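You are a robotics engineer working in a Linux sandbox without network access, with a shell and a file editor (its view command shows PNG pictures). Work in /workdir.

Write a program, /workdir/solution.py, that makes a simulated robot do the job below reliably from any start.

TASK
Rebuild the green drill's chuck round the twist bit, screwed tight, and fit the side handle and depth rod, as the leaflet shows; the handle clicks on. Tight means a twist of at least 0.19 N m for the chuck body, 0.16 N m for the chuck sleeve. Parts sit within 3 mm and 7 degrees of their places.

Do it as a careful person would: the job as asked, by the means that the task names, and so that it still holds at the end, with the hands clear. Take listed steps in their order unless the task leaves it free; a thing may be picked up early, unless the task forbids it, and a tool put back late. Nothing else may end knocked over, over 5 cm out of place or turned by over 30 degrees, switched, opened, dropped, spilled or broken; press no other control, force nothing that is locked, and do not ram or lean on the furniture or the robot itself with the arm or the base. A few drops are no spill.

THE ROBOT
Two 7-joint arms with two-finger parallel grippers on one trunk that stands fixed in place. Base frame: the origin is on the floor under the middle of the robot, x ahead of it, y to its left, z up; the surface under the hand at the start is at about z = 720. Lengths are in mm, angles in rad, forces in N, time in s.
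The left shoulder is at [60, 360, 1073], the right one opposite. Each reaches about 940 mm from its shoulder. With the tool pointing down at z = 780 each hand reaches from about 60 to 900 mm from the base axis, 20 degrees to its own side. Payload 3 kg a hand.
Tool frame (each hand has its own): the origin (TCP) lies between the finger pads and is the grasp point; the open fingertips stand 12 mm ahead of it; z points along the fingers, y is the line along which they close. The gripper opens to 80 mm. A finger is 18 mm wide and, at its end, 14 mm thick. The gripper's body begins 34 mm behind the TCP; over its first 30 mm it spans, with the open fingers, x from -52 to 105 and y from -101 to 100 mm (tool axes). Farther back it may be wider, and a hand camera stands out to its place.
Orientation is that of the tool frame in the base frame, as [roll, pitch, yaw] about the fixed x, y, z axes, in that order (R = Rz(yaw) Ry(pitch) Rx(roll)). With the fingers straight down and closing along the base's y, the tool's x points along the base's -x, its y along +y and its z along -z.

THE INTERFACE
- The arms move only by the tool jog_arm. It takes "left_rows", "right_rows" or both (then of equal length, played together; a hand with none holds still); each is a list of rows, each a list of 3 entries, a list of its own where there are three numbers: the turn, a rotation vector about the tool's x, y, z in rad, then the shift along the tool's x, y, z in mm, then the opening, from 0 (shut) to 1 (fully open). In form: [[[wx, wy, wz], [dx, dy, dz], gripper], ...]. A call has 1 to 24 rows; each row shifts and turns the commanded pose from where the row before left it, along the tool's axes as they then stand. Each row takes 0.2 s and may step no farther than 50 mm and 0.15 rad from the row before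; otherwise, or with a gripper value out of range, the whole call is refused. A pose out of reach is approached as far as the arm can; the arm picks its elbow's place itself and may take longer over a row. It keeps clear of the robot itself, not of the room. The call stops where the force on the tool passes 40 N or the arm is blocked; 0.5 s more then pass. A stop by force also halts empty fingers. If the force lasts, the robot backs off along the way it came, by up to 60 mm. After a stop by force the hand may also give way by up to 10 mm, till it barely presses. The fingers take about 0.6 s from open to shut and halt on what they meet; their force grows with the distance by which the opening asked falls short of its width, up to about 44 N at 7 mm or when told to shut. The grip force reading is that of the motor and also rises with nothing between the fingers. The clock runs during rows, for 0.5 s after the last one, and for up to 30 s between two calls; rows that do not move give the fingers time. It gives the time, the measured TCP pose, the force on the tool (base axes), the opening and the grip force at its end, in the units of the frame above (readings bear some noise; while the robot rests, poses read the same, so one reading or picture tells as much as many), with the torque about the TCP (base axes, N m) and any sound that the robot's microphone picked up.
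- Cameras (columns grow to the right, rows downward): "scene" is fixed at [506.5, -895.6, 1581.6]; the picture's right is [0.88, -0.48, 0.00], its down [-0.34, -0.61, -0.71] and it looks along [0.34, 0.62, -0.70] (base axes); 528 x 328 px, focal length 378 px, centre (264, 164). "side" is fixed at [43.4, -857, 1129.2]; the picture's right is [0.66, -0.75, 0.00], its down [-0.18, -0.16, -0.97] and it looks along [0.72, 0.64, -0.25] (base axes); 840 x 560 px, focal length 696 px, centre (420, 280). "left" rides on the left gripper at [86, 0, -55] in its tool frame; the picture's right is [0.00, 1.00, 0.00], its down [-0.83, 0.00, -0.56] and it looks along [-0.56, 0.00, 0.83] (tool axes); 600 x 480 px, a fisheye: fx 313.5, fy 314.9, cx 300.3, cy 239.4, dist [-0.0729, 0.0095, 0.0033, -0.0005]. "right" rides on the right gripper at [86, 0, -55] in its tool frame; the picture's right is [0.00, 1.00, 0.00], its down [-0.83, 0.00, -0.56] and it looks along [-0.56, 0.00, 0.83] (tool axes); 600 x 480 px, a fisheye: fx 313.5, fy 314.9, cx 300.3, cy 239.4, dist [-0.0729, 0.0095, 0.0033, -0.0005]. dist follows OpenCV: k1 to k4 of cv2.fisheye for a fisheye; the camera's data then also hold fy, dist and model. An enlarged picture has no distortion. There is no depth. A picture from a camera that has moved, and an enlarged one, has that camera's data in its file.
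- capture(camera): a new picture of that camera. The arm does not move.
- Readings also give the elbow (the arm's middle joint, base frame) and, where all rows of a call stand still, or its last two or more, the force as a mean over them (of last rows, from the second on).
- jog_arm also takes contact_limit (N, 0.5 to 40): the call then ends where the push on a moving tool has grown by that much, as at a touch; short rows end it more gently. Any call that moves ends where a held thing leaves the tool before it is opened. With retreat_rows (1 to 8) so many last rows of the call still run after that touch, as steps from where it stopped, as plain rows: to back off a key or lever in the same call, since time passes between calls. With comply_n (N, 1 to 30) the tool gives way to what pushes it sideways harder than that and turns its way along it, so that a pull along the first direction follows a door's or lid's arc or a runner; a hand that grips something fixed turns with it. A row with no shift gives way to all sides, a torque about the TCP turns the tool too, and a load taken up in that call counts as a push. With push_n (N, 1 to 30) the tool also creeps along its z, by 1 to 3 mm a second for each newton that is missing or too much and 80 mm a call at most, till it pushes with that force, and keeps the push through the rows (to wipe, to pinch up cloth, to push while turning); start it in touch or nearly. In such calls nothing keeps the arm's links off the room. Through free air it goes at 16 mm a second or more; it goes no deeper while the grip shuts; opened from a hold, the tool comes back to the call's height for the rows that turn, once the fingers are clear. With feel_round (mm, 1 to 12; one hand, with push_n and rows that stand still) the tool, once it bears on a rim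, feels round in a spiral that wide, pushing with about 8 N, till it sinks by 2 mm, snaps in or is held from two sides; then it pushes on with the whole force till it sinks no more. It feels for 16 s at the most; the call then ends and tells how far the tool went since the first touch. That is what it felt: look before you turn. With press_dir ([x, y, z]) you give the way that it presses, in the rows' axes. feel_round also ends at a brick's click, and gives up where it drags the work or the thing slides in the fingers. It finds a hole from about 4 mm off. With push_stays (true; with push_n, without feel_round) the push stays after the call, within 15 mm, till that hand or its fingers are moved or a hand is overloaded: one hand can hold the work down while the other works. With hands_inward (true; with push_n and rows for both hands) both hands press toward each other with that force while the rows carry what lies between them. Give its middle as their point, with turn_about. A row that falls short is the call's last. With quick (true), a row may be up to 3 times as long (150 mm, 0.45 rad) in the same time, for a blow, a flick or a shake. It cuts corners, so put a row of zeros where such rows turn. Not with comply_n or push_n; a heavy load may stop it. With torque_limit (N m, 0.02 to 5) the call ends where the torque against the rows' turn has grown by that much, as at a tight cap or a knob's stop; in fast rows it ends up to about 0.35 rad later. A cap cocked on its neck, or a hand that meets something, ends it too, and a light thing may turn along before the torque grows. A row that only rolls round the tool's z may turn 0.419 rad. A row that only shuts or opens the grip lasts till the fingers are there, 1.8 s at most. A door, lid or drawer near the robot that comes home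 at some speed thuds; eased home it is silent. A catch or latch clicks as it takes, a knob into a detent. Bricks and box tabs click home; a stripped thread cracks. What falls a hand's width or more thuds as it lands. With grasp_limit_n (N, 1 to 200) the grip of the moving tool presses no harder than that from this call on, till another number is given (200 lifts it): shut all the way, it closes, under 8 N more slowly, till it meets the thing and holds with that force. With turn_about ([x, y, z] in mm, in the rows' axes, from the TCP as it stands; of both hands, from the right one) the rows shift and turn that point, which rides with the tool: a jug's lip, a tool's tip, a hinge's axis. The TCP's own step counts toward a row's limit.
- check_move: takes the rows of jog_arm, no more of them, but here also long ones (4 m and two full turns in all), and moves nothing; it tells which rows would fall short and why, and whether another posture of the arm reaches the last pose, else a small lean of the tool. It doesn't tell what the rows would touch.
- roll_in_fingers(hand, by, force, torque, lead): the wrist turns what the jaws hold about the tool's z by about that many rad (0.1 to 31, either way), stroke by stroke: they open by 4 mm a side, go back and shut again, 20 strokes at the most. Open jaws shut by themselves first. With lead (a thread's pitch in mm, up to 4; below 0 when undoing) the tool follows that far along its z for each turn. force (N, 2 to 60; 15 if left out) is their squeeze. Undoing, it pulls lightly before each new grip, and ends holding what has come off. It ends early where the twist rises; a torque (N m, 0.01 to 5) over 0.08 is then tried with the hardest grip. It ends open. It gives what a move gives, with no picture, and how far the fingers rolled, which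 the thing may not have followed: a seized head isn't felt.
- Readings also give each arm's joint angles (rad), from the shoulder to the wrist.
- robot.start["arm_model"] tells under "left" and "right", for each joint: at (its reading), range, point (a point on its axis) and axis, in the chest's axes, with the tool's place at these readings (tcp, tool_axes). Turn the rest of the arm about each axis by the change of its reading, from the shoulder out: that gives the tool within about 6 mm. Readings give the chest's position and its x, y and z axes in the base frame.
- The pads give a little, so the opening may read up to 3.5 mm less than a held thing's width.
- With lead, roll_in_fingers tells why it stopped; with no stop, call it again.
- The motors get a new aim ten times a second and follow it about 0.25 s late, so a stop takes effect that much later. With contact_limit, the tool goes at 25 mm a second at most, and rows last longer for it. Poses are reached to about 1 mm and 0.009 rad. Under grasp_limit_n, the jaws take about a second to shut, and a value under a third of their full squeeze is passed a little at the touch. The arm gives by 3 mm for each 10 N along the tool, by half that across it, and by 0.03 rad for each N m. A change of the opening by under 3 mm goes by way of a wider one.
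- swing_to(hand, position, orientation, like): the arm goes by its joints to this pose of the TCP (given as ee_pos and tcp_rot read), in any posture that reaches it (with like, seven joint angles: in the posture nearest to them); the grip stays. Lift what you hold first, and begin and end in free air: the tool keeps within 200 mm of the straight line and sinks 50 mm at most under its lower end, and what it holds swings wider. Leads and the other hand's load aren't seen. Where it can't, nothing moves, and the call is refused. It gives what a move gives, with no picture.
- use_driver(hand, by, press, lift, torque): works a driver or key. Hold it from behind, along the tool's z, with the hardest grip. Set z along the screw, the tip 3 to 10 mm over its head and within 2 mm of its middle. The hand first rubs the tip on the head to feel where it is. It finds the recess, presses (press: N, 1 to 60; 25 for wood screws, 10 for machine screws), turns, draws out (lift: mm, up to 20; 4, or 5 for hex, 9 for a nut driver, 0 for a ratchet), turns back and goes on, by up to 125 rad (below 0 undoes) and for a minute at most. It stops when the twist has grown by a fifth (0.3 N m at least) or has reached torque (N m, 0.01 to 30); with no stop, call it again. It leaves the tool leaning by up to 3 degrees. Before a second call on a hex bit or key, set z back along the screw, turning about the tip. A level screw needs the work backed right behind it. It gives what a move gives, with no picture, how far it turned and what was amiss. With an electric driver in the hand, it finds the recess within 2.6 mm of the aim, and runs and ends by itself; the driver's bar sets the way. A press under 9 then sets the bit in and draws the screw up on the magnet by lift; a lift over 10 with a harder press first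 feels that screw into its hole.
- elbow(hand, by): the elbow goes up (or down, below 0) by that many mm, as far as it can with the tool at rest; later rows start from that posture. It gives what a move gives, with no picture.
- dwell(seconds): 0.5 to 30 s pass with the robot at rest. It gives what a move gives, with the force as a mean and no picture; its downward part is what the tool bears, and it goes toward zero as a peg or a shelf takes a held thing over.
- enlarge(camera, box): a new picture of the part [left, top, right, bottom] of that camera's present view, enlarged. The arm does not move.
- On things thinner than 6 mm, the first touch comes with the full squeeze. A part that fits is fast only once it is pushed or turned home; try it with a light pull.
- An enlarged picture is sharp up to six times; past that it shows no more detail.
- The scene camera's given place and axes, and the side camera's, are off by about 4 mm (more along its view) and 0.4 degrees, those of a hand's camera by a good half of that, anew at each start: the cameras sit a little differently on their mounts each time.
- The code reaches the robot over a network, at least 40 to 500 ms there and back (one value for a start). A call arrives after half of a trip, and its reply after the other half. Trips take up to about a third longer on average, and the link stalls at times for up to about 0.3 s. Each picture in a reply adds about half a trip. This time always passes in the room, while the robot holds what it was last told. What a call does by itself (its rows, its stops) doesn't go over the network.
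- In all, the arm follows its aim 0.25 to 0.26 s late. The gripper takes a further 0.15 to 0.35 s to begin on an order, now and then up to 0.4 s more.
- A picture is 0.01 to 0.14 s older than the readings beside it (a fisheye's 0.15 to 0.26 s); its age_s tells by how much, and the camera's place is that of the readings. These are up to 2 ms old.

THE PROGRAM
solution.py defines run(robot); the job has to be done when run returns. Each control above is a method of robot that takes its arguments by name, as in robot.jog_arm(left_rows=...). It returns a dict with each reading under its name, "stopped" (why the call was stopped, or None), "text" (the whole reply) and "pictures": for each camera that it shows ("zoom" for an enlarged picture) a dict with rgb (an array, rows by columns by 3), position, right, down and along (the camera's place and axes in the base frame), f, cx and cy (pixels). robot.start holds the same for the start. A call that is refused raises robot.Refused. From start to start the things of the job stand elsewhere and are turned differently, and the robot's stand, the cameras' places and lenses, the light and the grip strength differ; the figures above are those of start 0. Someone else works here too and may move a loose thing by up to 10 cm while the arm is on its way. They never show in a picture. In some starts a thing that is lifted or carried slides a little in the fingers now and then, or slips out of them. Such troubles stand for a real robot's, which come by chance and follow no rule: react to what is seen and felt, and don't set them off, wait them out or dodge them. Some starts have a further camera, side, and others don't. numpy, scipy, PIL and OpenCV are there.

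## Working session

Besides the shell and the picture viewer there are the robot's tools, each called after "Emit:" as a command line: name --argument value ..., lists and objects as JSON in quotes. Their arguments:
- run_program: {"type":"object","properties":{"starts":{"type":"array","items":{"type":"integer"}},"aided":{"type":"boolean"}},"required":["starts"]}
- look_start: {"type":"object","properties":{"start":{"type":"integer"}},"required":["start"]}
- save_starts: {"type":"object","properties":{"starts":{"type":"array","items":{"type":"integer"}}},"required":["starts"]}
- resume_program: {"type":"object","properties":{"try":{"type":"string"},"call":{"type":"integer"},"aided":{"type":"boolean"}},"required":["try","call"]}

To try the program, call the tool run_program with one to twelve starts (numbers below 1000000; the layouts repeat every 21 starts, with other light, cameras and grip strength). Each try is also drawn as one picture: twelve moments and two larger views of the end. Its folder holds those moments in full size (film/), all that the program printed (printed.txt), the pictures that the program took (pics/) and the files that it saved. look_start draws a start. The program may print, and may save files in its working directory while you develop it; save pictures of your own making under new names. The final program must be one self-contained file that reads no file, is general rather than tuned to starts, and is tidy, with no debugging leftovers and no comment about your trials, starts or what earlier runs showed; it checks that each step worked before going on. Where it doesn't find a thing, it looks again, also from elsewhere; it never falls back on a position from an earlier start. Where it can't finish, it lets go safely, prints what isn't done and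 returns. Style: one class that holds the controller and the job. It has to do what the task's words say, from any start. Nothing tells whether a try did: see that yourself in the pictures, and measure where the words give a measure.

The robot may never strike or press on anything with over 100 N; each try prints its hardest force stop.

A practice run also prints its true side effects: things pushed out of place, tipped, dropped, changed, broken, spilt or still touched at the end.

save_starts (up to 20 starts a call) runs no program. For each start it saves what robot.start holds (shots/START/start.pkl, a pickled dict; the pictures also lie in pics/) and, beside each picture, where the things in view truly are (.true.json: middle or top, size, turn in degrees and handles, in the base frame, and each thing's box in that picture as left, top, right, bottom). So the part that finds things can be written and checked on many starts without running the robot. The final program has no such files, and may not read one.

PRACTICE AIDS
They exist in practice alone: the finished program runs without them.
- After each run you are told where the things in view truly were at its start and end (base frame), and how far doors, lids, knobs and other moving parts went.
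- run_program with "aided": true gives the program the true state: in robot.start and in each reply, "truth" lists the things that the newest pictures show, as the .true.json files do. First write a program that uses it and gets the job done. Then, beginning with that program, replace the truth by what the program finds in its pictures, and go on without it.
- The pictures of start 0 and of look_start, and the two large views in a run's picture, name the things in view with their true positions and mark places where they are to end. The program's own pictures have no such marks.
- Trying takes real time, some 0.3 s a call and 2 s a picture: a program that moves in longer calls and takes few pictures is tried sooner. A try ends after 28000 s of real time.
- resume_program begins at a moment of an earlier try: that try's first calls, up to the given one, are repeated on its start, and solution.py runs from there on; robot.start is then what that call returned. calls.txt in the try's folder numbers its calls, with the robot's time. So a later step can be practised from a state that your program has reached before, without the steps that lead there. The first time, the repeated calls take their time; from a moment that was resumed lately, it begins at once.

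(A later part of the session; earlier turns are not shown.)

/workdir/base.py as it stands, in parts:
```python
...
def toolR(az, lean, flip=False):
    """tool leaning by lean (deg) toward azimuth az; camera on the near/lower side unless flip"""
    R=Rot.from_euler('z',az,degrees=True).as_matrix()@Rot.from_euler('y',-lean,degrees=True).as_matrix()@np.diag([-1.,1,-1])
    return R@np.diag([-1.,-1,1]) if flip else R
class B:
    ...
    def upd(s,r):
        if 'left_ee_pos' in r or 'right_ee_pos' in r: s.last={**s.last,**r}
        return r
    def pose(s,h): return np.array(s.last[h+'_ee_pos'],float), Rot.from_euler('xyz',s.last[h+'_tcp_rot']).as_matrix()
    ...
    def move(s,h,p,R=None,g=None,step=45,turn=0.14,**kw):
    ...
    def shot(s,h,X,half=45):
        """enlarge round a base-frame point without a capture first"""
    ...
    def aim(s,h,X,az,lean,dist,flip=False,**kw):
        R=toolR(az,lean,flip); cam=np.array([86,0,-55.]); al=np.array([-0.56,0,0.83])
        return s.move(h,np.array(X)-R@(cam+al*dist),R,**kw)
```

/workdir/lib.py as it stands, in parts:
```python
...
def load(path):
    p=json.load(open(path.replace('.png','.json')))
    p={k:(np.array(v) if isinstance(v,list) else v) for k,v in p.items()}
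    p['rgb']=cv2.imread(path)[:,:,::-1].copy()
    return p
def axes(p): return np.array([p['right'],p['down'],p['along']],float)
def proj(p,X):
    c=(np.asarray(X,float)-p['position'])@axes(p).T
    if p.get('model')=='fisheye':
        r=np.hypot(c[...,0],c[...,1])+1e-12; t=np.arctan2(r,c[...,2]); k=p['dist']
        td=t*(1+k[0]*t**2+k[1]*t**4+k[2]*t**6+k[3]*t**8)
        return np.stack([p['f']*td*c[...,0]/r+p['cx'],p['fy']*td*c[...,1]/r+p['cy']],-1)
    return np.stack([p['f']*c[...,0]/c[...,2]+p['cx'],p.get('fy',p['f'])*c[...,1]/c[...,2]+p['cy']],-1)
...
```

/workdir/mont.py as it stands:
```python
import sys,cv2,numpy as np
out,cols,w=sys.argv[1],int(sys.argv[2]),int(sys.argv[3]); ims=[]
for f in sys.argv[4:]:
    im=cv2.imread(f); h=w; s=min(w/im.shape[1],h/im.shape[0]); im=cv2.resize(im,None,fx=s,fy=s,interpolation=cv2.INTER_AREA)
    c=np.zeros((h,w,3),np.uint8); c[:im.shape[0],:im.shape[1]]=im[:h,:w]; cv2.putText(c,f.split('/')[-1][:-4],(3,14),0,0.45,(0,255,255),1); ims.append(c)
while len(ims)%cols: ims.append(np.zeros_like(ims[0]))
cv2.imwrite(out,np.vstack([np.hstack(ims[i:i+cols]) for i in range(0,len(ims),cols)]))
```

View /workdir/tmp/m.png

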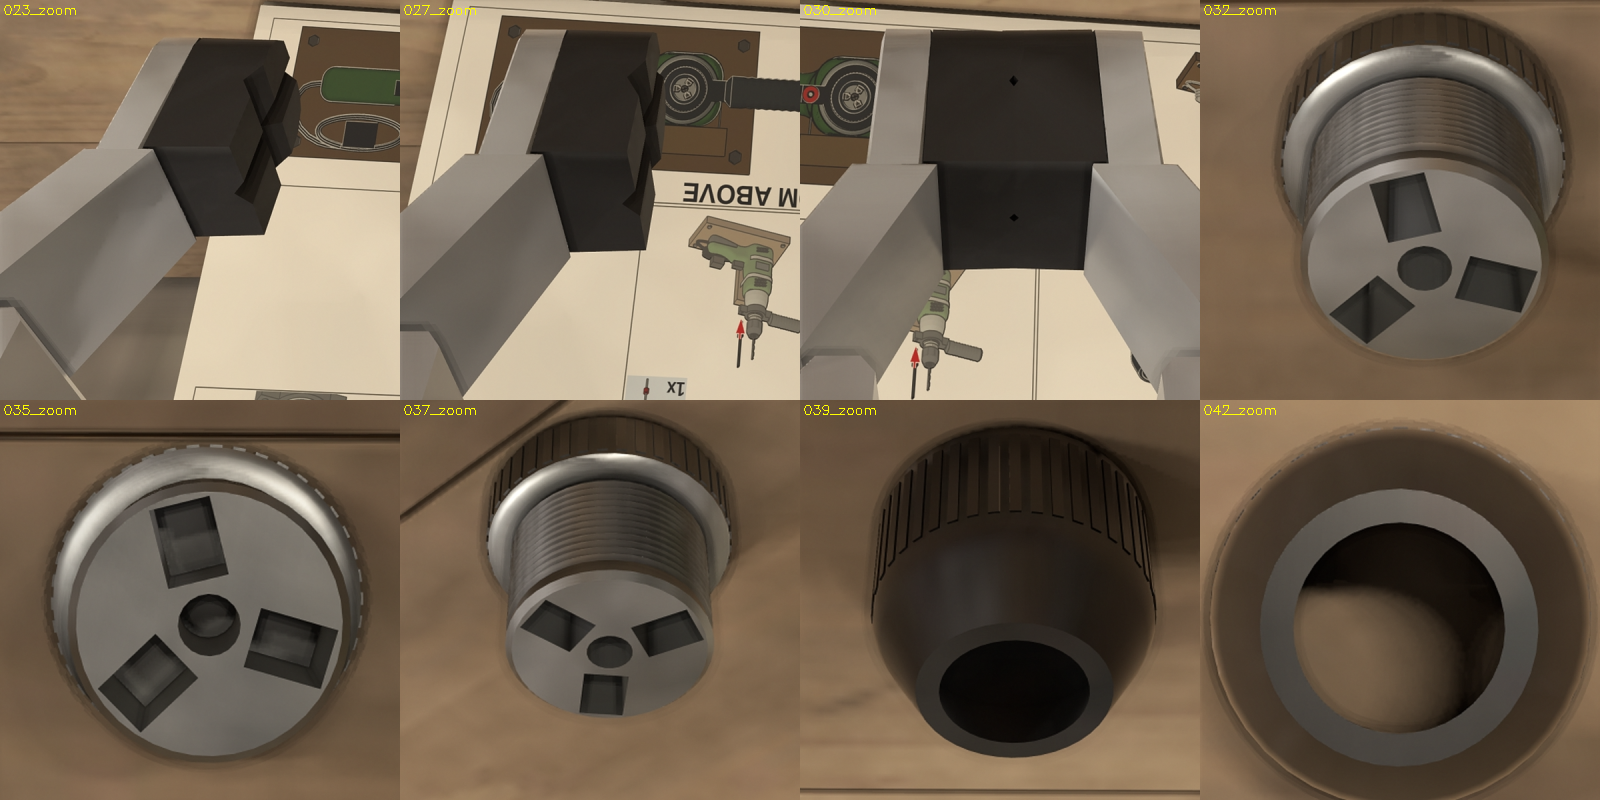

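View /workdir/tmp/m2.png

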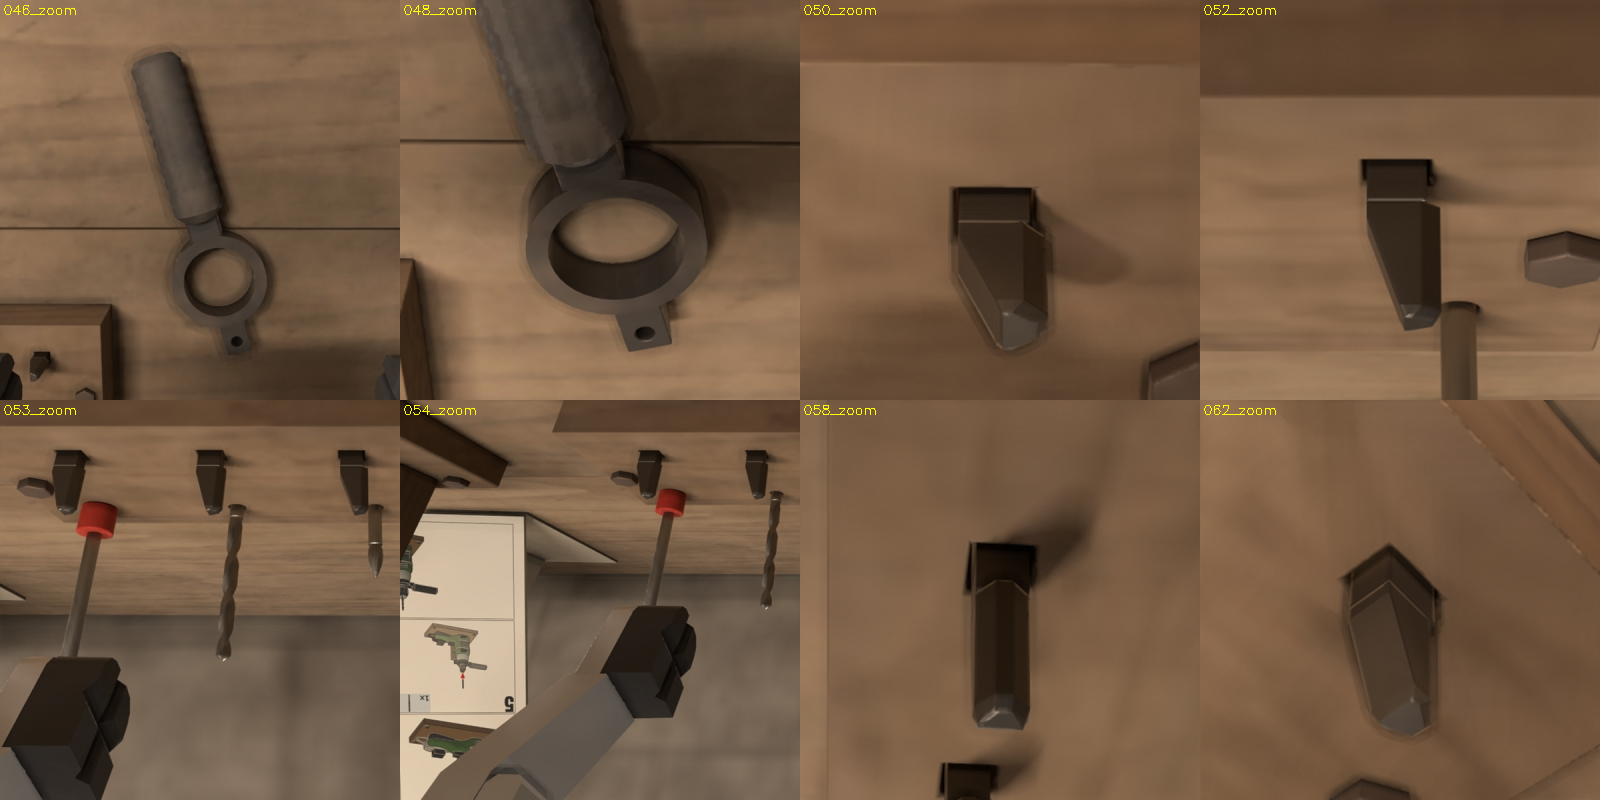

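```bash
cd /workdir
cat > solution.py <<'EOF'
import sys,os,time; sys.path.insert(0,'/workdir')
from base import *
def run(robot):
    b=B(robot)
    T={t['name']:np.array(t['centre']) for t in robot.start['truth']}
    body=T['chuck body']+[0,0,10]
    for h,sg in (('right',-1),('left',1)):
        b.move(h,[560,250*sg,1000],toolR(0,0))
        for g in (0,0.5,1):
            b.upd(robot.jog_arm(**{h+'_rows':[[[0,0,0],[0,0,0],g]]*6}))
            print('width',b.last[h+'_width'])
            p,Rr=b.pose(h)
            for side in ((-1,1) if g else (0,)):
                b.shot(h,p+Rr@[0,side*(40*g+8),-5],60)
        az0=-30*sg
        for az,lean,d in ((0,0,170),(0,-30,150),(-70,-10,160),(70,-10,160),(-120,-25,160),(120,-25,160),(30,15,200),(0,-10,260)):
            if az*sg>100: az=az*100/120
            b.aim(h,body,az0+az,lean,d); b.upd(robot.dwell(seconds=0.5)); b.shot(h,body,48)
        b.move(h,[500,350*sg,1050],toolR(0,0))
EOF
```

```text
(no output)
```

Emit:
run_program --starts '[18]' --aided true

```text
start 18: the program ran to its end; ended at 86 s after 68 calls; force stops 0; side effects: none; picture: runs/005_start18/film.png
truly, at the start (base frame, mm): chuck jaw middle [775.0, 181.0, 761.0], turned -90.0 degrees; chuck jaw middle [775.0, 131.0, 761.0], turned -90.0 degrees; chuck jaw middle [775.0, 81.0, 761.0], turned -90.0 degrees; lacing twist bit middle [825.0, 130.0, 772.0], turned -90.0 degrees; depth rod middle [825.0, 70.0, 787.0], turned -90.0 degrees; side handle middle [688.0, 287.0, 735.0], turned 92.0 degrees; chuck body middle [614.0, -33.0, 736.0], turned 1.0 degrees; chuck sleeve middle [674.0, -277.0, 738.0], turned 107.0 degrees
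truly, at the end (base frame, mm): chuck jaw middle [775.0, 181.0, 761.0], turned -90.0 degrees; chuck jaw middle [775.0, 131.0, 761.0], turned -90.0 degrees; chuck jaw middle [775.0, 81.0, 761.0], turned -90.0 degrees; lacing twist bit middle [825.0, 130.0, 772.0], turned -90.0 degrees; depth rod middle [825.0, 70.0, 787.0], turned -90.0 degrees; side handle middle [688.0, 287.0, 735.0], turned 92.0 degrees; chuck body middle [614.0, -33.0, 736.0], turned 1.0 degrees; chuck sleeve middle [674.0, -277.0, 738.0], turned 107.0 degrees
01, -0.01, -0.02] w 80.2 q [1.279, 0.654, -0.864, 1.792, 0.525, 1.136, -0.326] stop None pics []
t=45.9 move right to [ 500. -350. 1050.] err [-0.4  0.2 -0.1] rot [0.206 0.172 0.091] F [0.3, -1.0, -0.3] M [0.01, 0.03, 0.03] w 80.2 q [2.183, 0.497, -2.225, 2.431, 0.449, 1.079, -0.332] stop None pics []
t=47.3 move left to [ 560.  250. 1000.] err [-1.4  0.7  2.1] rot [0.091 0.    0.091] F [-0.3, -0.9, 0.8] M [0.0, 0.0, -0.01] w 80.1 q [0.075, -0.024, 0.141, 2.288, 0.002, 0.878, 0.215] stop None pics []
width 0.1
width 40.0
width 80.2
t=56.6 move left to [606.033 -28.4   832.1  ] err [-0.533 -1.    -1.   ] rot [ 0.007  0.194 -0.171] F [0.9, 0.4, 1.4] M [-0.01, 0.02, -0.04] w 80.2 q [0.389, 0.702, 0.258, 1.714, -0.239, 0.759, 0.237] stop None pics []
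t=59.2 move left to [645.594 -51.241 805.189] err [-7.194  4.341  4.511] rot [-2.547 -4.391  0.24 ] F [-0.3, 0.2, -0.4] M [-0.04, 0.03, -0.03] w 80.2 q [0.511, 1.265, 0.232, 0.674, -0.175, 1.649, 0.138] stop None pics []
t=62.8 move left to [612.27  -42.813 823.243] err [ 0.13  -0.987  0.157] rot [ 0.201 -0.002 -0.181] F [-0.1, -0.1, 0.2] M [0.04, -0.03, 0.01] w 80.2 q [0.367, 0.815, 0.367, 1.543, -0.52, 0.97, -0.784] stop None pics []
t=68.1 move left to [621.633 -26.595 823.243] err [1.567 0.595 0.457] rot [-0.086 -0.037  0.329] F [-0.6, -0.7, -0.5] M [0.0, 0.0, -0.03] w 80.2 q [0.494, 0.754, 0.087, 1.607, 0.145, 0.84, 1.164] stop None pics []
t=72.5 move left to [588.351 -47.808 818.032] err [14.149  9.608  2.668] rot [  8.407   5.851 -79.103] F [-1.0, -0.1, -1.2] M [-0.02, -0.02, 0.03] w 80.2 q [1.672, 1.234, -1.166, 1.84, 1.567, 0.834, 2.077] stop None pics []
t=75.9 move left to [624.13   -5.169 818.032] err [ 0.07   0.269 -0.432] rot [-0.011 -0.084 -0.256] F [0.2, -0.5, -0.1] M [-0.03, 0.02, 0.02] w 80.2 q [1.307, 1.117, -1.068, 1.665, 1.508, 1.309, 0.944] stop None pics []
t=79.6 move left to [560.157 -33.    846.488] err [-0.257  0.6    1.412] rot [ 0.032 -0.413 -0.197] F [0.1, -0.6, 0.0] M [0.01, -0.02, 0.0] w 80.2 q [1.817, 1.199, -1.241, 1.939, 1.316, 0.878, -0.009] stop None pics []
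t=82.3 move left to [587.351 -17.614 914.707] err [-0.251 -0.386 -0.807] rot [-0.093  0.019 -0.098] F [0.0, 0.2, -0.7] M [0.05, 0.0, -0.02] w 80.2 q [1.489, 1.052, -1.223, 1.574, 0.955, 1.429, -0.417] stop None pics []
t=85.9 move left to [ 500.  350. 1050.] err [ 2.6 -0.5  1. ] rot [-0.148  0.287 -0.205] F [-0.7, 0.3, 1.0] M [0.01, 0.01, 0.01] w 80.2 q [1.799, 0.894, -1.972, 2.374, 0.829, 1.333, -0.627] stop None pics []
```

```bash
cd /workdir; cat > ef.py <<'EOF'
import numpy as np, cv2, pickle, glob
from scipy.spatial.transform import Rotation as Rot
from scipy.optimize import least_squares
from scipy.ndimage import map_coordinates
from lib import proj, ray, axes, onz, tri
np.set_printoptions(precision=3, suppress=True, linewidth=200)
def Rz(a): c,s=np.cos(a),np.sin(a); return np.array([[c,-s,0],[s,c,0],[0,0,1.]])
def circle(r,z,n=48,a0=0,a1=2*np.pi,c=(0,0)):
    a=a0+(np.arange(n)+.5)/n*(a1-a0)
    return np.c_[c[0]+r*np.cos(a),c[1]+r*np.sin(a),np.full(n,z),-np.sin(a),np.cos(a),np.zeros(n)]
def seg(a,b,n=6,m=0.12):
    a,b=np.array(a,float),np.array(b,float); t=np.linspace(m,1-m,n)[:,None]
    return np.c_[a+(b-a)*t,np.tile((b-a)/np.linalg.norm(b-a),(n,1))]
def limb(r0,z0,r1,z1,eye,n=8,m=0.12):
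    k=(r1-r0)/(z1-z0); d=np.hypot(eye[0],eye[1]); a=np.arctan2(eye[1],eye[0]); c=(r0+k*(eye[2]-z0))/d
    c=np.clip(c,-1,1); out=[]
    for s in (-1,1):
        b=a+s*np.arccos(c); u=np.array([np.cos(b),np.sin(b),0]); out.append(seg(u*r0+[0,0,z0],u*r1+[0,0,z1],n,m))
    return np.vstack(out)
def prep(p,s=1.0):
    p['log']=cv2.GaussianBlur(np.log(p['rgb'].astype(np.float32)+12),(0,0),s); return p
def normals(p,E):
    uv=proj(p,E[:,:3]); t=proj(p,E[:,:3]+0.05*E[:,3:6])-uv; t/=np.linalg.norm(t,axis=1,keepdims=True)+1e-12
    return uv,t,np.c_[-t[:,1],t[:,0]]
def search(p,E,R):
    uv,t,n=normals(p,E); s=np.arange(-R-2,R+3.); 
    q=uv[:,None,None]+s[None,:,None,None]*n[:,None,None]+np.array([-3,-1.5,0,1.5,3])[None,None,:,None]*t[:,None,None]-0.5
    q=q.reshape(len(E),-1,2).astype(np.float32)
    v=cv2.remap(p['log'],q[...,0],q[...,1],cv2.INTER_LINEAR,borderMode=cv2.BORDER_REPLICATE).reshape(len(E),len(s),5,3).mean(2)
    g=np.linalg.norm(v[:,2:]-v[:,:-2],axis=2); s=s[1:-1]
    pk=(g[:,1:-1]>=g[:,2:])&(g[:,1:-1]>=g[:,:-2])
    sc=pk*np.minimum(g[:,1:-1],0.25)*np.exp(-0.5*(s[1:-1]/(0.6*R))**2)
    i=sc.argmax(1)+1; r=np.arange(len(E)); a,b,c=g[r,i-1],g[r,i],g[r,i+1]
    off=s[i]+np.clip(0.5*(a-c)/(a-2*b+c-1e-9),-.5,.5)
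    h,w=p['log'].shape[:2]; ok=(uv[:,0]>4)&(uv[:,0]<w-4)&(uv[:,1]>4)&(uv[:,1]<h-4)&(sc.max(1)>0)
    return uv+off[:,None]*n,n,ok*np.clip((b-0.02)/0.1,0,1)
def shifted(p,d):
    """camera moved by d (rotvec about the camera, shift) in tool axes"""
    Rt=p['R']; dR=Rt@Rot.from_rotvec(d[:3]).as_matrix()@Rt.T
    return {**p,'position':p['position']+Rt@d[3:6],'right':dR@p['right'],'down':dR@p['down'],'along':dR@p['along']}
def loadshots(run):
    out=[]
    for f in sorted(glob.glob(run+'/shot*.pkl')):
        h,pp,R,p=pickle.load(open(f,'rb')); p=dict(p); p.update(h=h,p=pp,R=R); out.append(prep(p))
    return out
def fit(fn,x0,sig,radii=(20,12,6,3,3)):
    """fn(x)->list of (pic,E); fixed numbers of samples; E[:,6] optional weight"""
    x=np.array(x0,float); x0=x.copy(); sig=np.array(sig,float)
    for R in radii:
        obs=[]
        for p,E in fn(x):
            q,n,w=search(p,E,R); obs.append((q,n,w*(E[:,6] if E.shape[1]>6 else 1)))
        W=np.concatenate([o[2] for o in obs])
        raw=lambda x: np.concatenate([((proj(p,E[:,:3])-q)*n).sum(1) for (p,E),(q,n,w) in zip(fn(x),obs)])
        r=raw(x); J=np.array([(raw(x+np.eye(len(x))[i]*sig[i]*1e-3)-r)/1e-3 for i in range(len(x))]).T
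        d=np.zeros(len(x))
        for it in range(15):
            e=r+J@d; w=W/(1+(e/(R/5))**2)**1.5
            d=-np.linalg.solve(J.T@(J*w[:,None])+np.eye(len(x)),J.T@(w*r)+(x-x0)/sig)
        x=x+d*sig
    e=raw(x); k=0; rep=[]
    for q,n,w in obs:
        ee=e[k:k+len(w)]; k+=len(w); rep.append(np.median(np.abs(ee[w>0.2])) if (w>.2).any() else -1)
    return x,np.array(rep)
def draw(pairs,fn='tmp/m.png',cols=4,w=400,gain=1.):
    ims=[]
    for p,E in pairs:
        im=np.clip(p['rgb'][:,:,::-1]*gain,0,255).astype(np.uint8).copy()
        if E.shape[1]>6: E=E[E[:,6]>0]
        for u,v in proj(p,E[:,:3])-0.5:
            if abs(u)<3000 and abs(v)<3000: cv2.circle(im,(int(u*16),int(v*16)),16,(0,255,0),-1,cv2.LINE_AA,4)
        s=w/max(im.shape[:2]); im=cv2.resize(im,None,fx=s,fy=s,interpolation=cv2.INTER_AREA); c=np.zeros((w,w,3),np.uint8); c[:im.shape[0],:im.shape[1]]=im; ims.append(c)
    while len(ims)%cols: ims.append(np.zeros_like(ims[0]))
    cv2.imwrite(fn,np.vstack([np.hstack(ims[i:i+cols]) for i in range(0,len(ims),cols)]))
EOF
cat > ba1.py <<'EOF'
from ef import *
S=loadshots('runs/005_start18')
for p in S[:1]+S[5:8]+S[13:14]+S[18:21]:
    print(p['h'],(p['position']-p['p'])@p['R'],p['along']@p['R'],p['right']@p['R'],p['f'])
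V=S[5:13]+S[18:26]
def top(g):
    rh,r0,r1,hw,rt=g
    E=[circle(rh,0,16),circle(rt,0,40)]
    for k in range(3):
        c=np.array([[r0,-hw,0],[r1,-hw,0],[r1,hw,0],[r0,hw,0]])@Rz(k*2*np.pi/3).T
        E+=[seg(c[i],c[(i+1)%4]) for i in range(4)]
    return np.vstack(E)
def place(E,x): return np.c_[E[:,:3]@Rz(x[3]).T+x[:3],E[:,3:6]@Rz(x[3]).T]
g0=[3.3,4.8,13.2,3.3,14.2]
# each view alone
for p in V:
    best=None
    G=np.hypot(*np.gradient(p['log'].mean(2))); G=cv2.GaussianBlur(np.minimum(G,0.05),(0,0),2)
    for dx in np.arange(-6,6.1,.5):
        for dy in np.arange(-6,6.1,.5):
            uv=proj(p,place(top(g0),np.array([614+dx,-33+dy,753,0.02]))[:,:3]); s=map_coordinates(G,uv.T[::-1],order=1).mean()
            if best is None or s>best[0]: best=(s,dx,dy)
    x,rep=fit(lambda x:[(p,place(top(g0),np.r_[x[:2],753,x[2]]))],[614+best[1],-33+best[2],0.02],[3,3,.1],(8,5,3))
    p['pt']=proj(p,np.r_[x[:2],753]); print(p['h'],x,rep)
def res(x): return np.r_[np.concatenate([proj(shifted(p,x[3:9] if p['h']=='right' else x[9:15]),x[:3])-p['pt'] for p in V]),x[3:15]/np.tile([.004]*3+[2]*3,2)]
x=least_squares(res,np.r_[614,-33,753,np.zeros(12)]).x; print(x,res(x))
fn=lambda x:[(shifted(p,x[4:10] if p['h']=='right' else x[10:16]),place(top(x[16:21]),x)) for p in V]
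x,rep=fit(fn,np.r_[x[:3],0.02,x[3:],g0],[3,3,3,.1]+([.004]*3+[2]*3)*2+[1]*5,(8,5,3,3))
print(x[:4],x[4:7]*57.3,x[7:10],x[10:13]*57.3,x[13:16],x[16:],rep,sep='\n')
pickle.dump(x,open('tmp/ba18.pkl','wb'))
draw(fn(x)[::2])
EOF
python3 ba1.py
```

```text
right [ 85.089  -0.002 -55.37 ] [-0.561  0.     0.828] [ 0.  1. -0.] 1166.8
right [ 85.51   -0.199 -55.429] [-0.563  0.001  0.827] [ 0.     1.    -0.002] 1921.2
right [ 85.95   -0.121 -54.964] [-0.563  0.002  0.826] [ 0.     1.    -0.002] 1918.5
right [ 85.561  -0.026 -55.552] [-0.561  0.001  0.828] [-0.     1.    -0.001] 1921.2
left [ 85.      0.172 -54.6  ] [-0.562  0.001  0.827] [ 0.     1.    -0.001] 1165.8
left [ 84.973   0.722 -54.603] [-0.561  0.001  0.828] [-0.001  1.    -0.001] 1921.2
left [ 85.124   0.51  -54.944] [-0.562  0.     0.827] [ 0.  1. -0.] 1921.2
left [ 86.476   0.698 -54.348] [-0.562 -0.001  0.827] [0.    1.    0.002] 1918.5
right [612.987 -33.986   0.018] [1.656]
right [612.979 -34.626   0.011] [0.646]
right [612.547 -33.024   0.02 ] [0.936]
right [614.378 -34.054   0.016] [1.131]
right [613.015 -32.397   0.011] [1.364]
right [614.116 -32.449   0.012] [1.328]
right [614.152 -32.43    0.011] [1.295]
right [613.087 -33.605   0.014] [1.092]
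left [613.742 -31.963   0.015] [0.885]
left [613.738 -32.155   0.015] [1.073]
left [614.942 -31.741   0.015] [1.001]
left [613.288 -33.302   0.014] [0.84]
left [614.661 -33.653   0.015] [1.314]
left [613.754 -33.521   0.015] [0.962]
left [612.841 -32.577   0.014] [0.419]
left [613.671 -32.205   0.014] [0.888]
[614.073 -33.02  753.12    0.003   0.002   0.006  -5.08    1.488   4.679   0.006   0.     -0.007  -0.394  -0.286  -0.98 ] [-2.336  1.535  2.132  5.708  4.491 -0.668 -6.372 -2.131  1.624 -4.248  0.125 -0.616 -0.108 -0.212  0.256  0.552 -4.067 -1.027 -2.367 -1.42  -2.781  6.214  1.694 -0.617  3.688 -0.606  3.817 -2.732
  0.015  0.632  0.017 -0.451  0.845  0.55   1.478 -2.54   0.744  2.34   1.408  0.085 -1.666 -0.197 -0.143 -0.49 ]
[614.337 -32.846 752.708   0.017]
[ 0.102 -0.233  0.582]
[-3.558  1.842  4.847]
[ 0.063  0.072 -0.165]
[-1.627 -0.415  0.62 ]
[ 3.289  4.869 13.412  3.278 14.278]
[1.324 1.611 1.866 1.125 1.032 1.775 0.909 0.154 1.875 0.144 1.611 0.658 0.156 0.218 0.166 0.202]
```

```bash
cd /workdir; cat > solution.py <<'EOF'
import sys,os,time; sys.path.insert(0,'/workdir')
from base import *
def run(robot):
    b=B(robot)
    T={t['name']:np.array(t['centre']) for t in robot.start['truth']}
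    body=T['chuck body']+[0,0,10]
    h='right'
    b.aim(h,body,0,0,150); b.shot(h,body,48); b.shot(h,body,48)
    for d in [[0,0,0]]*2+[[0.3,0,0]]*6+[[0,0.3,0]]*5+[[0,-2,0]]*3+[[0,2,0]]*3+[[0,0,-2]]*2+[[0,0,2]]*2:
        r=b.upd(robot.jog_arm(right_rows=[[[0,0,0],d,1]])); b.shot(h,body,48)
EOF
cat > t1.py <<'EOF'
from ef import *
import sys
S=loadshots(sys.argv[1])
def top(g=[3.29,4.87,13.41,3.28,14.28]):
    rh,r0,r1,hw,rt=g
    E=[circle(rh,0,16),circle(rt,0,40)]
    for k in range(3):
        c=np.array([[r0,-hw,0],[r1,-hw,0],[r1,hw,0],[r0,hw,0]])@Rz(k*2*np.pi/3).T
        E+=[seg(c[i],c[(i+1)%4]) for i in range(4)]
    return np.vstack(E)
def place(E,x): return np.c_[E[:,:3]@Rz(x[3]).T+x[:3],E[:,3:6]@Rz(x[3]).T]
for i,p in enumerate(S):
    best=None
    G=np.hypot(*np.gradient(p['log'].mean(2))); G=cv2.GaussianBlur(np.minimum(G,0.05),(0,0),2)
    for dx in np.arange(-5,5.1,.4):
        for dy in np.arange(-5,5.1,.4):
            uv=proj(p,place(top(),np.array([614+dx,-33+dy,753,0.02]))[:,:3]); s=map_coordinates(G,uv.T[::-1],order=1).mean()
            if best is None or s>best[0]: best=(s,dx,dy)
    x,rep=fit(lambda x:[(p,place(top(),x))],[614+best[1],-33+best[2],753,0.02],[3,3,3,.1],(8,5,3,3))
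    rel=p['position']-x[:3]
    if i==0: rel0,p0,c0=rel,p['p'],p['position']
    print(i,'true',rel-rel0,'tcp',p['p']-p0,'cam',p['position']-c0,p['along'],rep)
EOF
```

```text
(no output)
```

Emit:
run_program --starts '[18]' --aided true

```text
start 18: the program ran to its end; ended at 23 s after 49 calls; force stops 0; side effects: none; picture: runs/006_start18/film.png
truly, at the start (base frame, mm): chuck jaw middle [775.0, 181.0, 761.0], turned -90.0 degrees; chuck jaw middle [775.0, 131.0, 761.0], turned -90.0 degrees; chuck jaw middle [775.0, 81.0, 761.0], turned -90.0 degrees; lacing twist bit middle [825.0, 130.0, 772.0], turned -90.0 degrees; depth rod middle [825.0, 70.0, 787.0], turned -90.0 degrees; side handle middle [688.0, 287.0, 735.0], turned 92.0 degrees; chuck body middle [614.0, -33.0, 736.0], turned 1.0 degrees; chuck sleeve middle [674.0, -277.0, 738.0], turned 107.0 degrees
truly, at the end (base frame, mm): chuck jaw middle [775.0, 181.0, 761.0], turned -90.0 degrees; chuck jaw middle [775.0, 131.0, 761.0], turned -90.0 degrees; chuck jaw middle [775.0, 81.0, 761.0], turned -90.0 degrees; lacing twist bit middle [825.0, 130.0, 772.0], turned -90.0 degrees; depth rod middle [825.0, 70.0, 787.0], turned -90.0 degrees; side handle middle [688.0, 287.0, 735.0], turned 92.0 degrees; chuck body middle [614.0, -33.0, 736.0], turned 1.0 degrees; chuck sleeve middle [674.0, -277.0, 738.0], turned 107.0 degrees; spare burr middle [825.0, 190.0, 756.0], turned -90.0 degrees
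t=2.6 move right to [616.  -33.  815.5] err [ 0.1  0.3 -0.6] rot [-0.091  0.115 -0.023] F [0.6, 0.8, 0.2] M [0.05, 0.03, -0.04] w 80.4 q [0.393, 0.658, 0.148, 1.827, -0.147, 0.668, 0.625] stop None pics []
```

```bash
cd /workdir; python3 t1.py runs/006_start18
```

```text
0 true [0. 0. 0.] tcp [0. 0. 0.] cam [0. 0. 0.] [ 0.56   0.001 -0.828] [0.279]
1 true [1.32  0.052 1.812] tcp [0. 0. 0.] cam [ 0.1 -0.1 -0.2] [ 0.561  0.001 -0.828] [0.184]
2 true [1.301 0.088 1.721] tcp [ 0.2 -0.1  0. ] cam [ 0.5 -0.8  0.3] [ 0.562  0.001 -0.827] [0.208]
3 true [1.252 0.103 1.859] tcp [ 0.2 -0.1  0.1] cam [ 0.5 -0.8  0.3] [ 0.562  0.001 -0.827] [0.192]
4 true [1.29  0.104 1.717] tcp [ 0.1 -0.1  0.1] cam [ 0.5 -0.8  0.3] [ 0.562  0.001 -0.827] [0.186]
5 true [ 0.344 -0.452  1.684] tcp [-0.7 -0.6  0.1] cam [-0.2 -1.4  0.3] [ 0.562  0.001 -0.827] [0.188]
6 true [ 0.482 -0.461  1.736] tcp [-0.7 -0.5  0.2] cam [-0.2 -1.3  0.3] [ 0.562  0.001 -0.827] [0.197]
7 true [ 0.473 -0.466  1.727] tcp [-0.7 -0.6  0.1] cam [-0.2 -1.3  0.3] [ 0.562  0.001 -0.827] [0.184]
8 true [-0.386 -1.005  1.703] tcp [-1.4 -1.3  0.1] cam [-1.1 -1.8  0.5] [ 0.562  0.001 -0.827] [0.18]
9 true [-0.349 -1.008  1.708] tcp [-1.4 -1.2  0. ] cam [-1.1 -1.8  0.4] [ 0.562  0.001 -0.827] [0.182]
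10 true [-0.921 -0.106  2.826] tcp [-1.8 -0.3  1.1] cam [-1.8 -0.9  1.5] [ 0.562  0.001 -0.827] [0.183]
11 true [-0.931 -0.184  2.637] tcp [-1.8 -0.4  1. ] cam [-1.7 -0.9  1.3] [ 0.562  0.001 -0.827] [0.184]
12 true [-0.919 -0.187  2.702] tcp [-1.8 -0.4  1. ] cam [-1.7 -0.9  1.4] [ 0.562  0.001 -0.827] [0.186]
13 true [-0.92  -0.194  2.703] tcp [-1.8 -0.4  1. ] cam [-1.7 -0.9  1.4] [ 0.562  0.001 -0.827] [0.187]
14 true [-0.937 -0.192  2.669] tcp [-1.8 -0.4  1. ] cam [-1.7 -0.9  1.4] [ 0.562  0.001 -0.827] [0.182]
15 true [-1.299 -1.581  2.921] tcp [-1.8 -1.8  1.2] cam [-1.6 -2.3  1.1] [ 0.562  0.002 -0.827] [0.191]
16 true [-1.01  -3.137  2.59 ] tcp [-2.1 -3.4  1.1] cam [-1.6 -3.8  1.4] [ 0.562  0.001 -0.827] [0.168]
17 true [-1.128 -5.6    2.012] tcp [-1.7 -6.   0.5] cam [-1.6 -6.4  0.7] [ 0.562  0.002 -0.827] [0.191]
18 true [-1.035 -3.732  1.867] tcp [-2.  -4.   0.1] cam [-1.7 -4.7  0.4] [ 0.561  0.001 -0.828] [0.176]
19 true [-1.329 -1.482  1.841] tcp [-2.2 -1.7  0.1] cam [-1.7 -2.2  0.4] [ 0.562  0.001 -0.827] [0.183]
20 true [-0.62   0.295  1.844] tcp [-1.4  0.5  0.4] cam [-1.2 -0.1  0.6] [ 0.562  0.001 -0.827] [0.181]
21 true [-0.598  0.637  4.153] tcp [-1.7  0.3  2.5] cam [-1.4 -0.2  2.5] [ 0.562  0.001 -0.827] [0.182]
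22 true [-0.627  0.658  6.317] tcp [-1.6  0.4  4.4] cam [-1.2 -0.2  4.7] [ 0.561  0.001 -0.827] [0.178]
23 true [-0.622  0.547  4.622] tcp [-1.7  0.3  2.7] cam [-1.3 -0.3  3. ] [ 0.562  0.001 -0.827] [0.181]
24 true [-0.677  0.488  1.842] tcp [-1.6  0.3  0.6] cam [-1.4  0.   0.8] [ 0.562  0.001 -0.827] [0.188]
```

```bash
cd /workdir
cat > ba1.py <<'EOF'
from ef import *
S=loadshots('runs/005_start18')
V=S[5:13]+S[18:26]
def top(g=[3.29,4.87,13.41,3.28,14.28]):
    rh,r0,r1,hw,rt=g
    E=[circle(rh,0,16),circle(rt,0,40)]
    for k in range(3):
        c=np.array([[r0,-hw,0],[r1,-hw,0],[r1,hw,0],[r0,hw,0]])@Rz(k*2*np.pi/3).T
        E+=[seg(c[i],c[(i+1)%4]) for i in range(4)]
    return np.vstack(E)
def place(E,x): return np.c_[E[:,:3]@Rz(x[3]).T+x[:3],E[:,3:6]@Rz(x[3]).T]
g0=[3.29,4.87,13.41,3.28,14.28]
for p in V:
    best=None
    G=np.hypot(*np.gradient(p['log'].mean(2))); G=cv2.GaussianBlur(np.minimum(G,0.05),(0,0),2)
    for dx in np.arange(-5,5.1,.4):
        for dy in np.arange(-5,5.1,.4):
            uv=proj(p,place(top(g0),np.array([614+dx,-33+dy,753,0.02]))[:,:3]); s=map_coordinates(G,uv.T[::-1],order=1).mean()
            if best is None or s>best[0]: best=(s,dx,dy)
    x,rep=fit(lambda x:[(p,place(top(g0),x))],[614+best[1],-33+best[2],753,0.02],[3,3,3,.1],(10,8,8,5,5,3,3))
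    p['x']=x; print(p['h'],x,rep, (x[:3]-[614,-33,753])@p['R'], (p['position']-p['p'])@p['R'])
def fn(x): return [({**shifted(p,x[4:10] if p['h']=='right' else x[10:16]),'position':p['position']+p['R']@(x[7:10] if p['h']=='right' else x[13:16])+x[21+3*i:24+3*i]},place(top(x[16:21]),x)) for i,p in enumerate(V)]
x0=np.r_[614,-33,753,0.015,np.zeros(12),g0,np.zeros(48)]
sig=np.r_[[3,3,3,.1]+([.004]*3+[2]*3)*2+[1]*5+[.25]*48]
obs=[]
for p in V: obs.append(search(p,place(top(g0),p['x']),4))
def res(x): return np.r_[np.concatenate([((proj(p,E[:,:3])-q)*n).sum(1)*np.sqrt(w)/.6 for (p,E),(q,n,w) in zip(fn(x),obs)]),(x-x0)/sig]
x=least_squares(res,x0,x_scale=sig).x
x=least_squares(res,x,x_scale=sig,loss='soft_l1').x
print(x[:4],x[4:7]*57.3,x[7:10],x[10:13]*57.3,x[13:16],x[16:21],x[21:].reshape(-1,3),np.median(abs(res(x)))*.6,sep='\n')
pickle.dump(x,open('tmp/ba18.pkl','wb'))
EOF
python3 ba1.py
```

```text
right [610.755 -35.19  756.689   0.015] [0.14] [ 3.912 -0.276 -3.682] [ 85.51   -0.199 -55.429]
right [612.413 -34.349 757.395   0.015] [0.252] [ 3.968 -0.374 -2.787] [ 85.95   -0.121 -54.964]
right [611.198 -31.701 756.865   0.015] [0.192] [ 3.608 -0.819 -3.284] [ 85.561  -0.026 -55.552]
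right [614.669 -36.044 756.987   0.015] [0.183] [ 3.76  -0.141 -3.384] [ 86.016  -0.309 -54.862]
right [612.905 -31.643 757.515   0.015] [0.22] [ 3.401 -0.544 -3.4  ] [ 85.662   0.665 -55.465]
right [615.264 -31.832 757.648   0.015] [0.192] [ 3.491 -0.333 -3.503] [ 86.273   0.234 -55.183]
right [615.399 -31.656 757.524   0.015] [0.174] [ 3.617 -0.43  -3.31 ] [ 86.14    0.013 -55.146]
right [611.258 -34.673 757.591   0.015] [0.056] [ 3.937 -0.082 -3.985] [ 85.459  -0.02  -55.213]
left [613.47  -31.805 753.433   0.015] [0.072] [ 1.059  0.765 -0.435] [ 84.973   0.722 -54.603]
left [613.569 -32.058 754.071   0.015] [0.116] [ 1.214  0.605 -0.615] [ 85.124   0.51  -54.944]
left [614.973 -31.534 753.466   0.015] [0.093] [ 1.67   0.703 -0.174] [ 86.476   0.698 -54.348]
left [613.24  -33.352 753.155   0.014] [0.068] [ 0.823  0.218 -0.012] [ 84.705  -0.349 -54.382]
left [614.802 -33.99  753.853   0.015] [0.174] [ 1.475 -0.072 -0.409] [ 85.904  -1.012 -54.489]
left [613.702 -33.654 753.91    0.015] [0.086] [ 1.034  0.052 -0.522] [ 85.053  -0.921 -55.026]
left [612.975 -32.574 752.903   0.014] [0.128] [ 1.015  0.424 -0.177] [ 84.833   0.179 -54.099]
left [613.155 -31.893 754.326   0.015] [0.168] [ 1.492  0.54  -1.086] [ 85.18    0.624 -54.756]
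[614.012 -33.03  753.266   0.016]
[0.094 0.069 0.006]
[-3.117  0.598  2.14 ]
[ 0.001 -0.027 -0.061]
[-0.403 -0.57  -0.69 ]
[ 3.327  4.89  13.511  3.312 14.373]
[[ 0.311  0.026 -0.22 ]
 [ 0.477  0.218  0.228]
 [ 0.306  0.297  0.067]
 [ 0.224  0.154 -0.042]
 [ 0.082  0.263  0.029]
 [ 0.271  0.218 -0.06 ]
 [ 0.156  0.027  0.058]
 [ 0.145 -0.14  -0.003]
 [-0.171 -0.276 -0.008]
 [-0.093 -0.109 -0.301]
 [-0.313 -0.581  0.105]
 [-0.289  0.049  0.388]
 [-0.488 -0.204 -0.2  ]
 [-0.441 -0.042 -0.094]
 [-0.183 -0.003  0.321]
 [-0.104 -0.101 -0.126]]
0.1029957146255789
```

```bash
cd /workdir; cat > f1.py <<'EOF'
from ef import *
S=loadshots('runs/005_start18'); x=pickle.load(open('tmp/ba18.pkl','rb'))
ims=[]
for p in (S[13],S[15],S[17]):
    im=(255*(p['rgb'][:,:,::-1]/255.)**0.55).astype(np.uint8).copy()
    for k in range(0,480,50):
        cv2.putText(im,str(k),(k,10),0,0.35,(0,255,255),1); cv2.putText(im,str(k),(0,k),0,0.35,(0,255,255),1)
    ims.append(im)
cv2.imwrite('tmp/m.png',np.hstack(ims))
EOF
python3 f1.py
```

```text
(no output)
```

View /workdir/tmp/m.png

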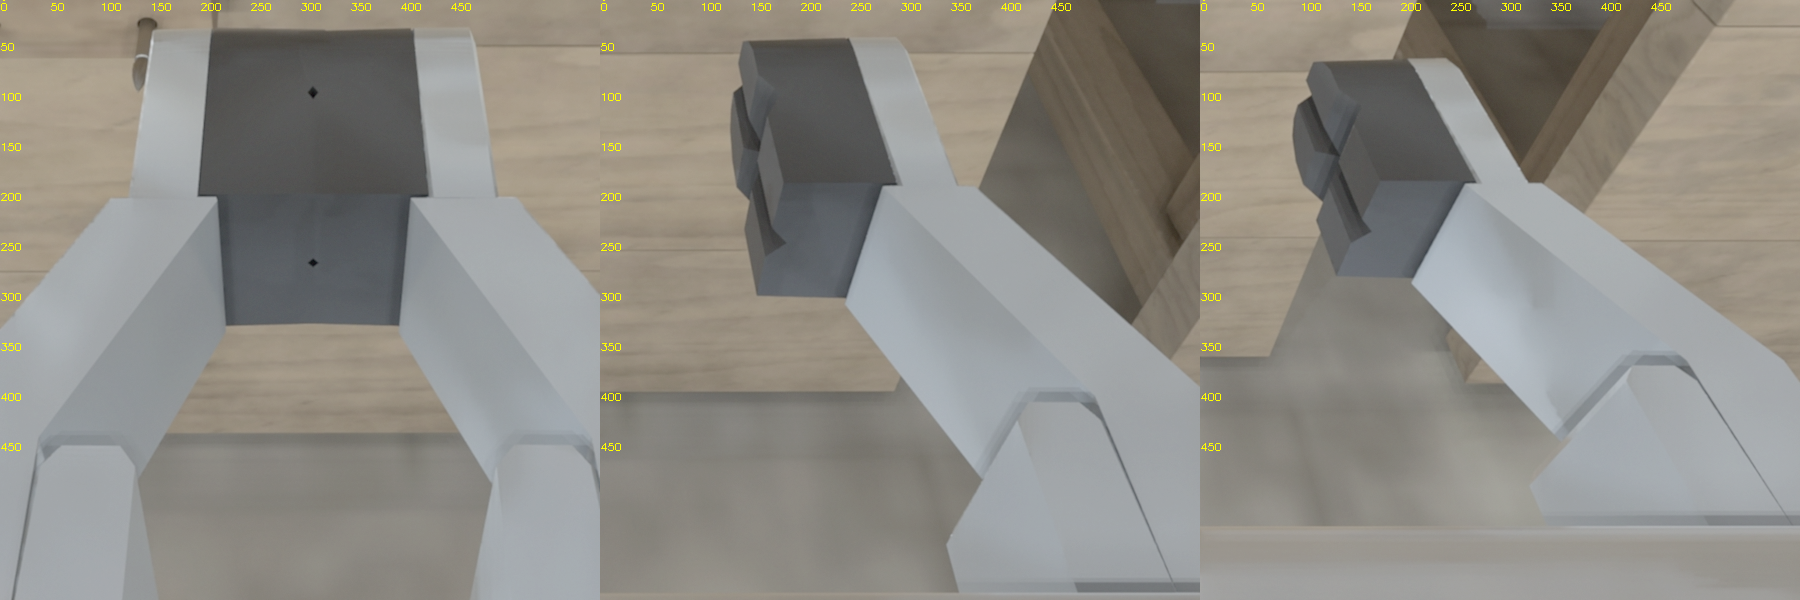

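```bash
cd /workdir; cat >> ba1.py <<'EOF'
for h in ('right','left'):
    W=[p for p in V if p['h']==h]
    A=np.vstack([np.c_[p['R'],np.eye(3)] for p in W]); 
    for name,bb in (('cam-tcp',[p['position']-p['p'] for p in W]),('truecam-tcp',[p['position']-(p['x'][:3]-[614,-33,753])-p['p'] for p in W]),('truecam-cam',[-(p['x'][:3]-[614,-33,753]) for p in W])):
        bb=np.concatenate(bb); s=np.linalg.lstsq(A,bb,rcond=None)[0]; print(h,name,s,np.std((A@s-bb).reshape(-1,3),0))
    print(np.mean([p['R'].T@axes(p).T for p in W],0), np.std([p['R'].T@axes(p).T for p in W],0))
EOF
python3 ba1.py | tail -16
python3 - <<'EOF'
import pickle,numpy as np
from scipy.spatial.transform import Rotation as Rot
np.set_printoptions(precision=4,suppress=True)
for h in ('left','right'):
    o=[]
    for s in range(20):
        d=pickle.load(open(f'/workdir/shots/{s}/start.pkl','rb')); p=d['pictures'][h]; R=Rot.from_euler('xyz',d[h+'_tcp_rot']).as_matrix()
        o.append(np.r_[(p['position']-d[h+'_ee_pos'])@R,p['along']@R,p['right']@R, np.array(d['arm_model'][h]['tcp'])+d['chest position']-d[h+'_ee_pos']])
    print(np.mean(o,0),np.std(o,0))
EOF
```

```text
right cam-tcp [ 85.662   0.046 -54.466   0.297  -0.092   0.797] [0.19  0.128 0.192]
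right truecam-tcp [ 82.191   0.376 -51.659   0.556   0.079   0.156] [0.163 0.057 0.331]
right truecam-cam [-3.471  0.33   2.808  0.259  0.171 -0.64 ] [0.116 0.154 0.282]
[[-0.    -0.827 -0.562]
 [ 1.    -0.001  0.   ]
 [-0.    -0.562  0.827]] [[0.001 0.001 0.001]
 [0.    0.001 0.001]
 [0.001 0.001 0.001]]
left cam-tcp [ 85.74   -0.166 -54.67    0.944   0.418  -0.13 ] [0.095 0.102 0.165]
left truecam-tcp [ 84.345  -0.464 -54.265   0.564   0.212  -0.139] [0.091 0.075 0.227]
left truecam-cam [-1.396 -0.298  0.404 -0.38  -0.205 -0.01 ] [0.107 0.05  0.311]
[[-0.    -0.827 -0.562]
 [ 1.    -0.001  0.   ]
 [-0.001 -0.562  0.827]] [[0.001 0.001 0.001]
 [0.    0.001 0.001]
 [0.001 0.001 0.001]]
[ 85.4377   0.136  -54.6407  -0.5625  -0.0001   0.8268   0.0006   1.
   0.0006   0.06    -0.125    0.065 ] [0.5818 0.6994 0.1233 0.0006 0.0014 0.0004 0.0012 0.     0.0014 0.1772
 0.1728 0.1352]
[ 85.565   -0.0901 -55.32    -0.5624   0.0001   0.8268   0.0005   1.
   0.0002  -0.105   -0.16     0.01  ] [0.267  0.3277 0.1601 0.0006 0.0012 0.0004 0.0013 0.     0.0012 0.1596
 0.1625 0.1578]
```

```bash
cd /workdir
cat > f2.py <<'EOF'
from ef import *
S=loadshots('runs/005_start18')
A0=np.array([[0,1,0],[-0.8268,0,-0.5624],[-0.5624,0,0.8268]])
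def cam(p,m,pos=np.zeros(3),R=np.eye(3)):
    A=A0@Rot.from_rotvec(m[:3]).as_matrix().T@R.T
    return {**p,'position':pos+R@(np.array([85.5,0,-55])+m[3:6]),'right':A[0],'down':A[1],'along':A[2]}
mL=np.array([0,0,0,-1.15,-.46,.73]); mR=np.array([0,0,0,-3.3,.38,3.3])
pts=dict(A=[(413,30),(249,39),(208,59)],B=[(428,196),(297,184),(277,182)],C=[(411,199),(284,187),(266,184)],D=[(400,326),(246,299),(212,281)],E=[(472,30),(297,38),(247,58)],F=[(496,197),(358,186),(328,183)],H=[(492,482),(381,476),(360,437)],I=[(313,324),(158,295),(137,276)],J=[(313,196),(184,182),(180,181)],K=[(313,31),(143,41),(113,62)])
if __name__=='__main__':
  for k,uv in pts.items():
    obs=[(cam(S[i],mL,np.array([0,-w/2,0])),u) for i,w,u in zip((13,15,17),(0.,40.,80.1),uv)]
    X=tri(obs); print(k,X,[np.round(proj(p,X)-u,1) for p,u in obs])
EOF
python3 f2.py
```

```text
A [10.165  8.236  8.917] [array([ 1. , -0.7]), array([-3.8, -0.2]), array([2.9, 0.7])]
B [10.74   8.106 -6.225] [array([ 1.2, -0.5]), array([-4.1,  0.3]), array([3. , 0.1])]
C [10.848  6.916 -6.528] [array([ 1.5, -0.4]), array([-4.8, -0. ]), array([3.4, 0.4])]
D [-6.408  6.933 -6.341] [array([1.2, 1.4]), array([-4.2,  0.8]), array([ 2.7, -1.7])]
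E [ 9.328 13.118  9.715] [array([ 0.6, -1.5]), array([-3.2,  0.1]), array([2.7, 1.1])]
F [10.847 12.817 -6.413] [array([1.4, 0.1]), array([-4.8, -0.3]), array([3.4, 0.2])]
H [ -1.137  11.767 -21.367] [array([ 3.4, 35.2]), array([-10.6, -10.1]), array([  1.7, -18. ])]
I [-8.81   0.029 -4.716] [array([-0.8, -1. ]), array([-0.5,  0.9]), array([1.3, 0. ])]
J [ 8.523  0.004 -4.681] [array([-0.4, -1.7]), array([-0.8,  1.2]), array([1.3, 0.2])]
K [ 5.267  0.049 12.822] [array([-1. ,  0.8]), array([-0.1, -0. ]), array([ 0.9, -0.5])]
```

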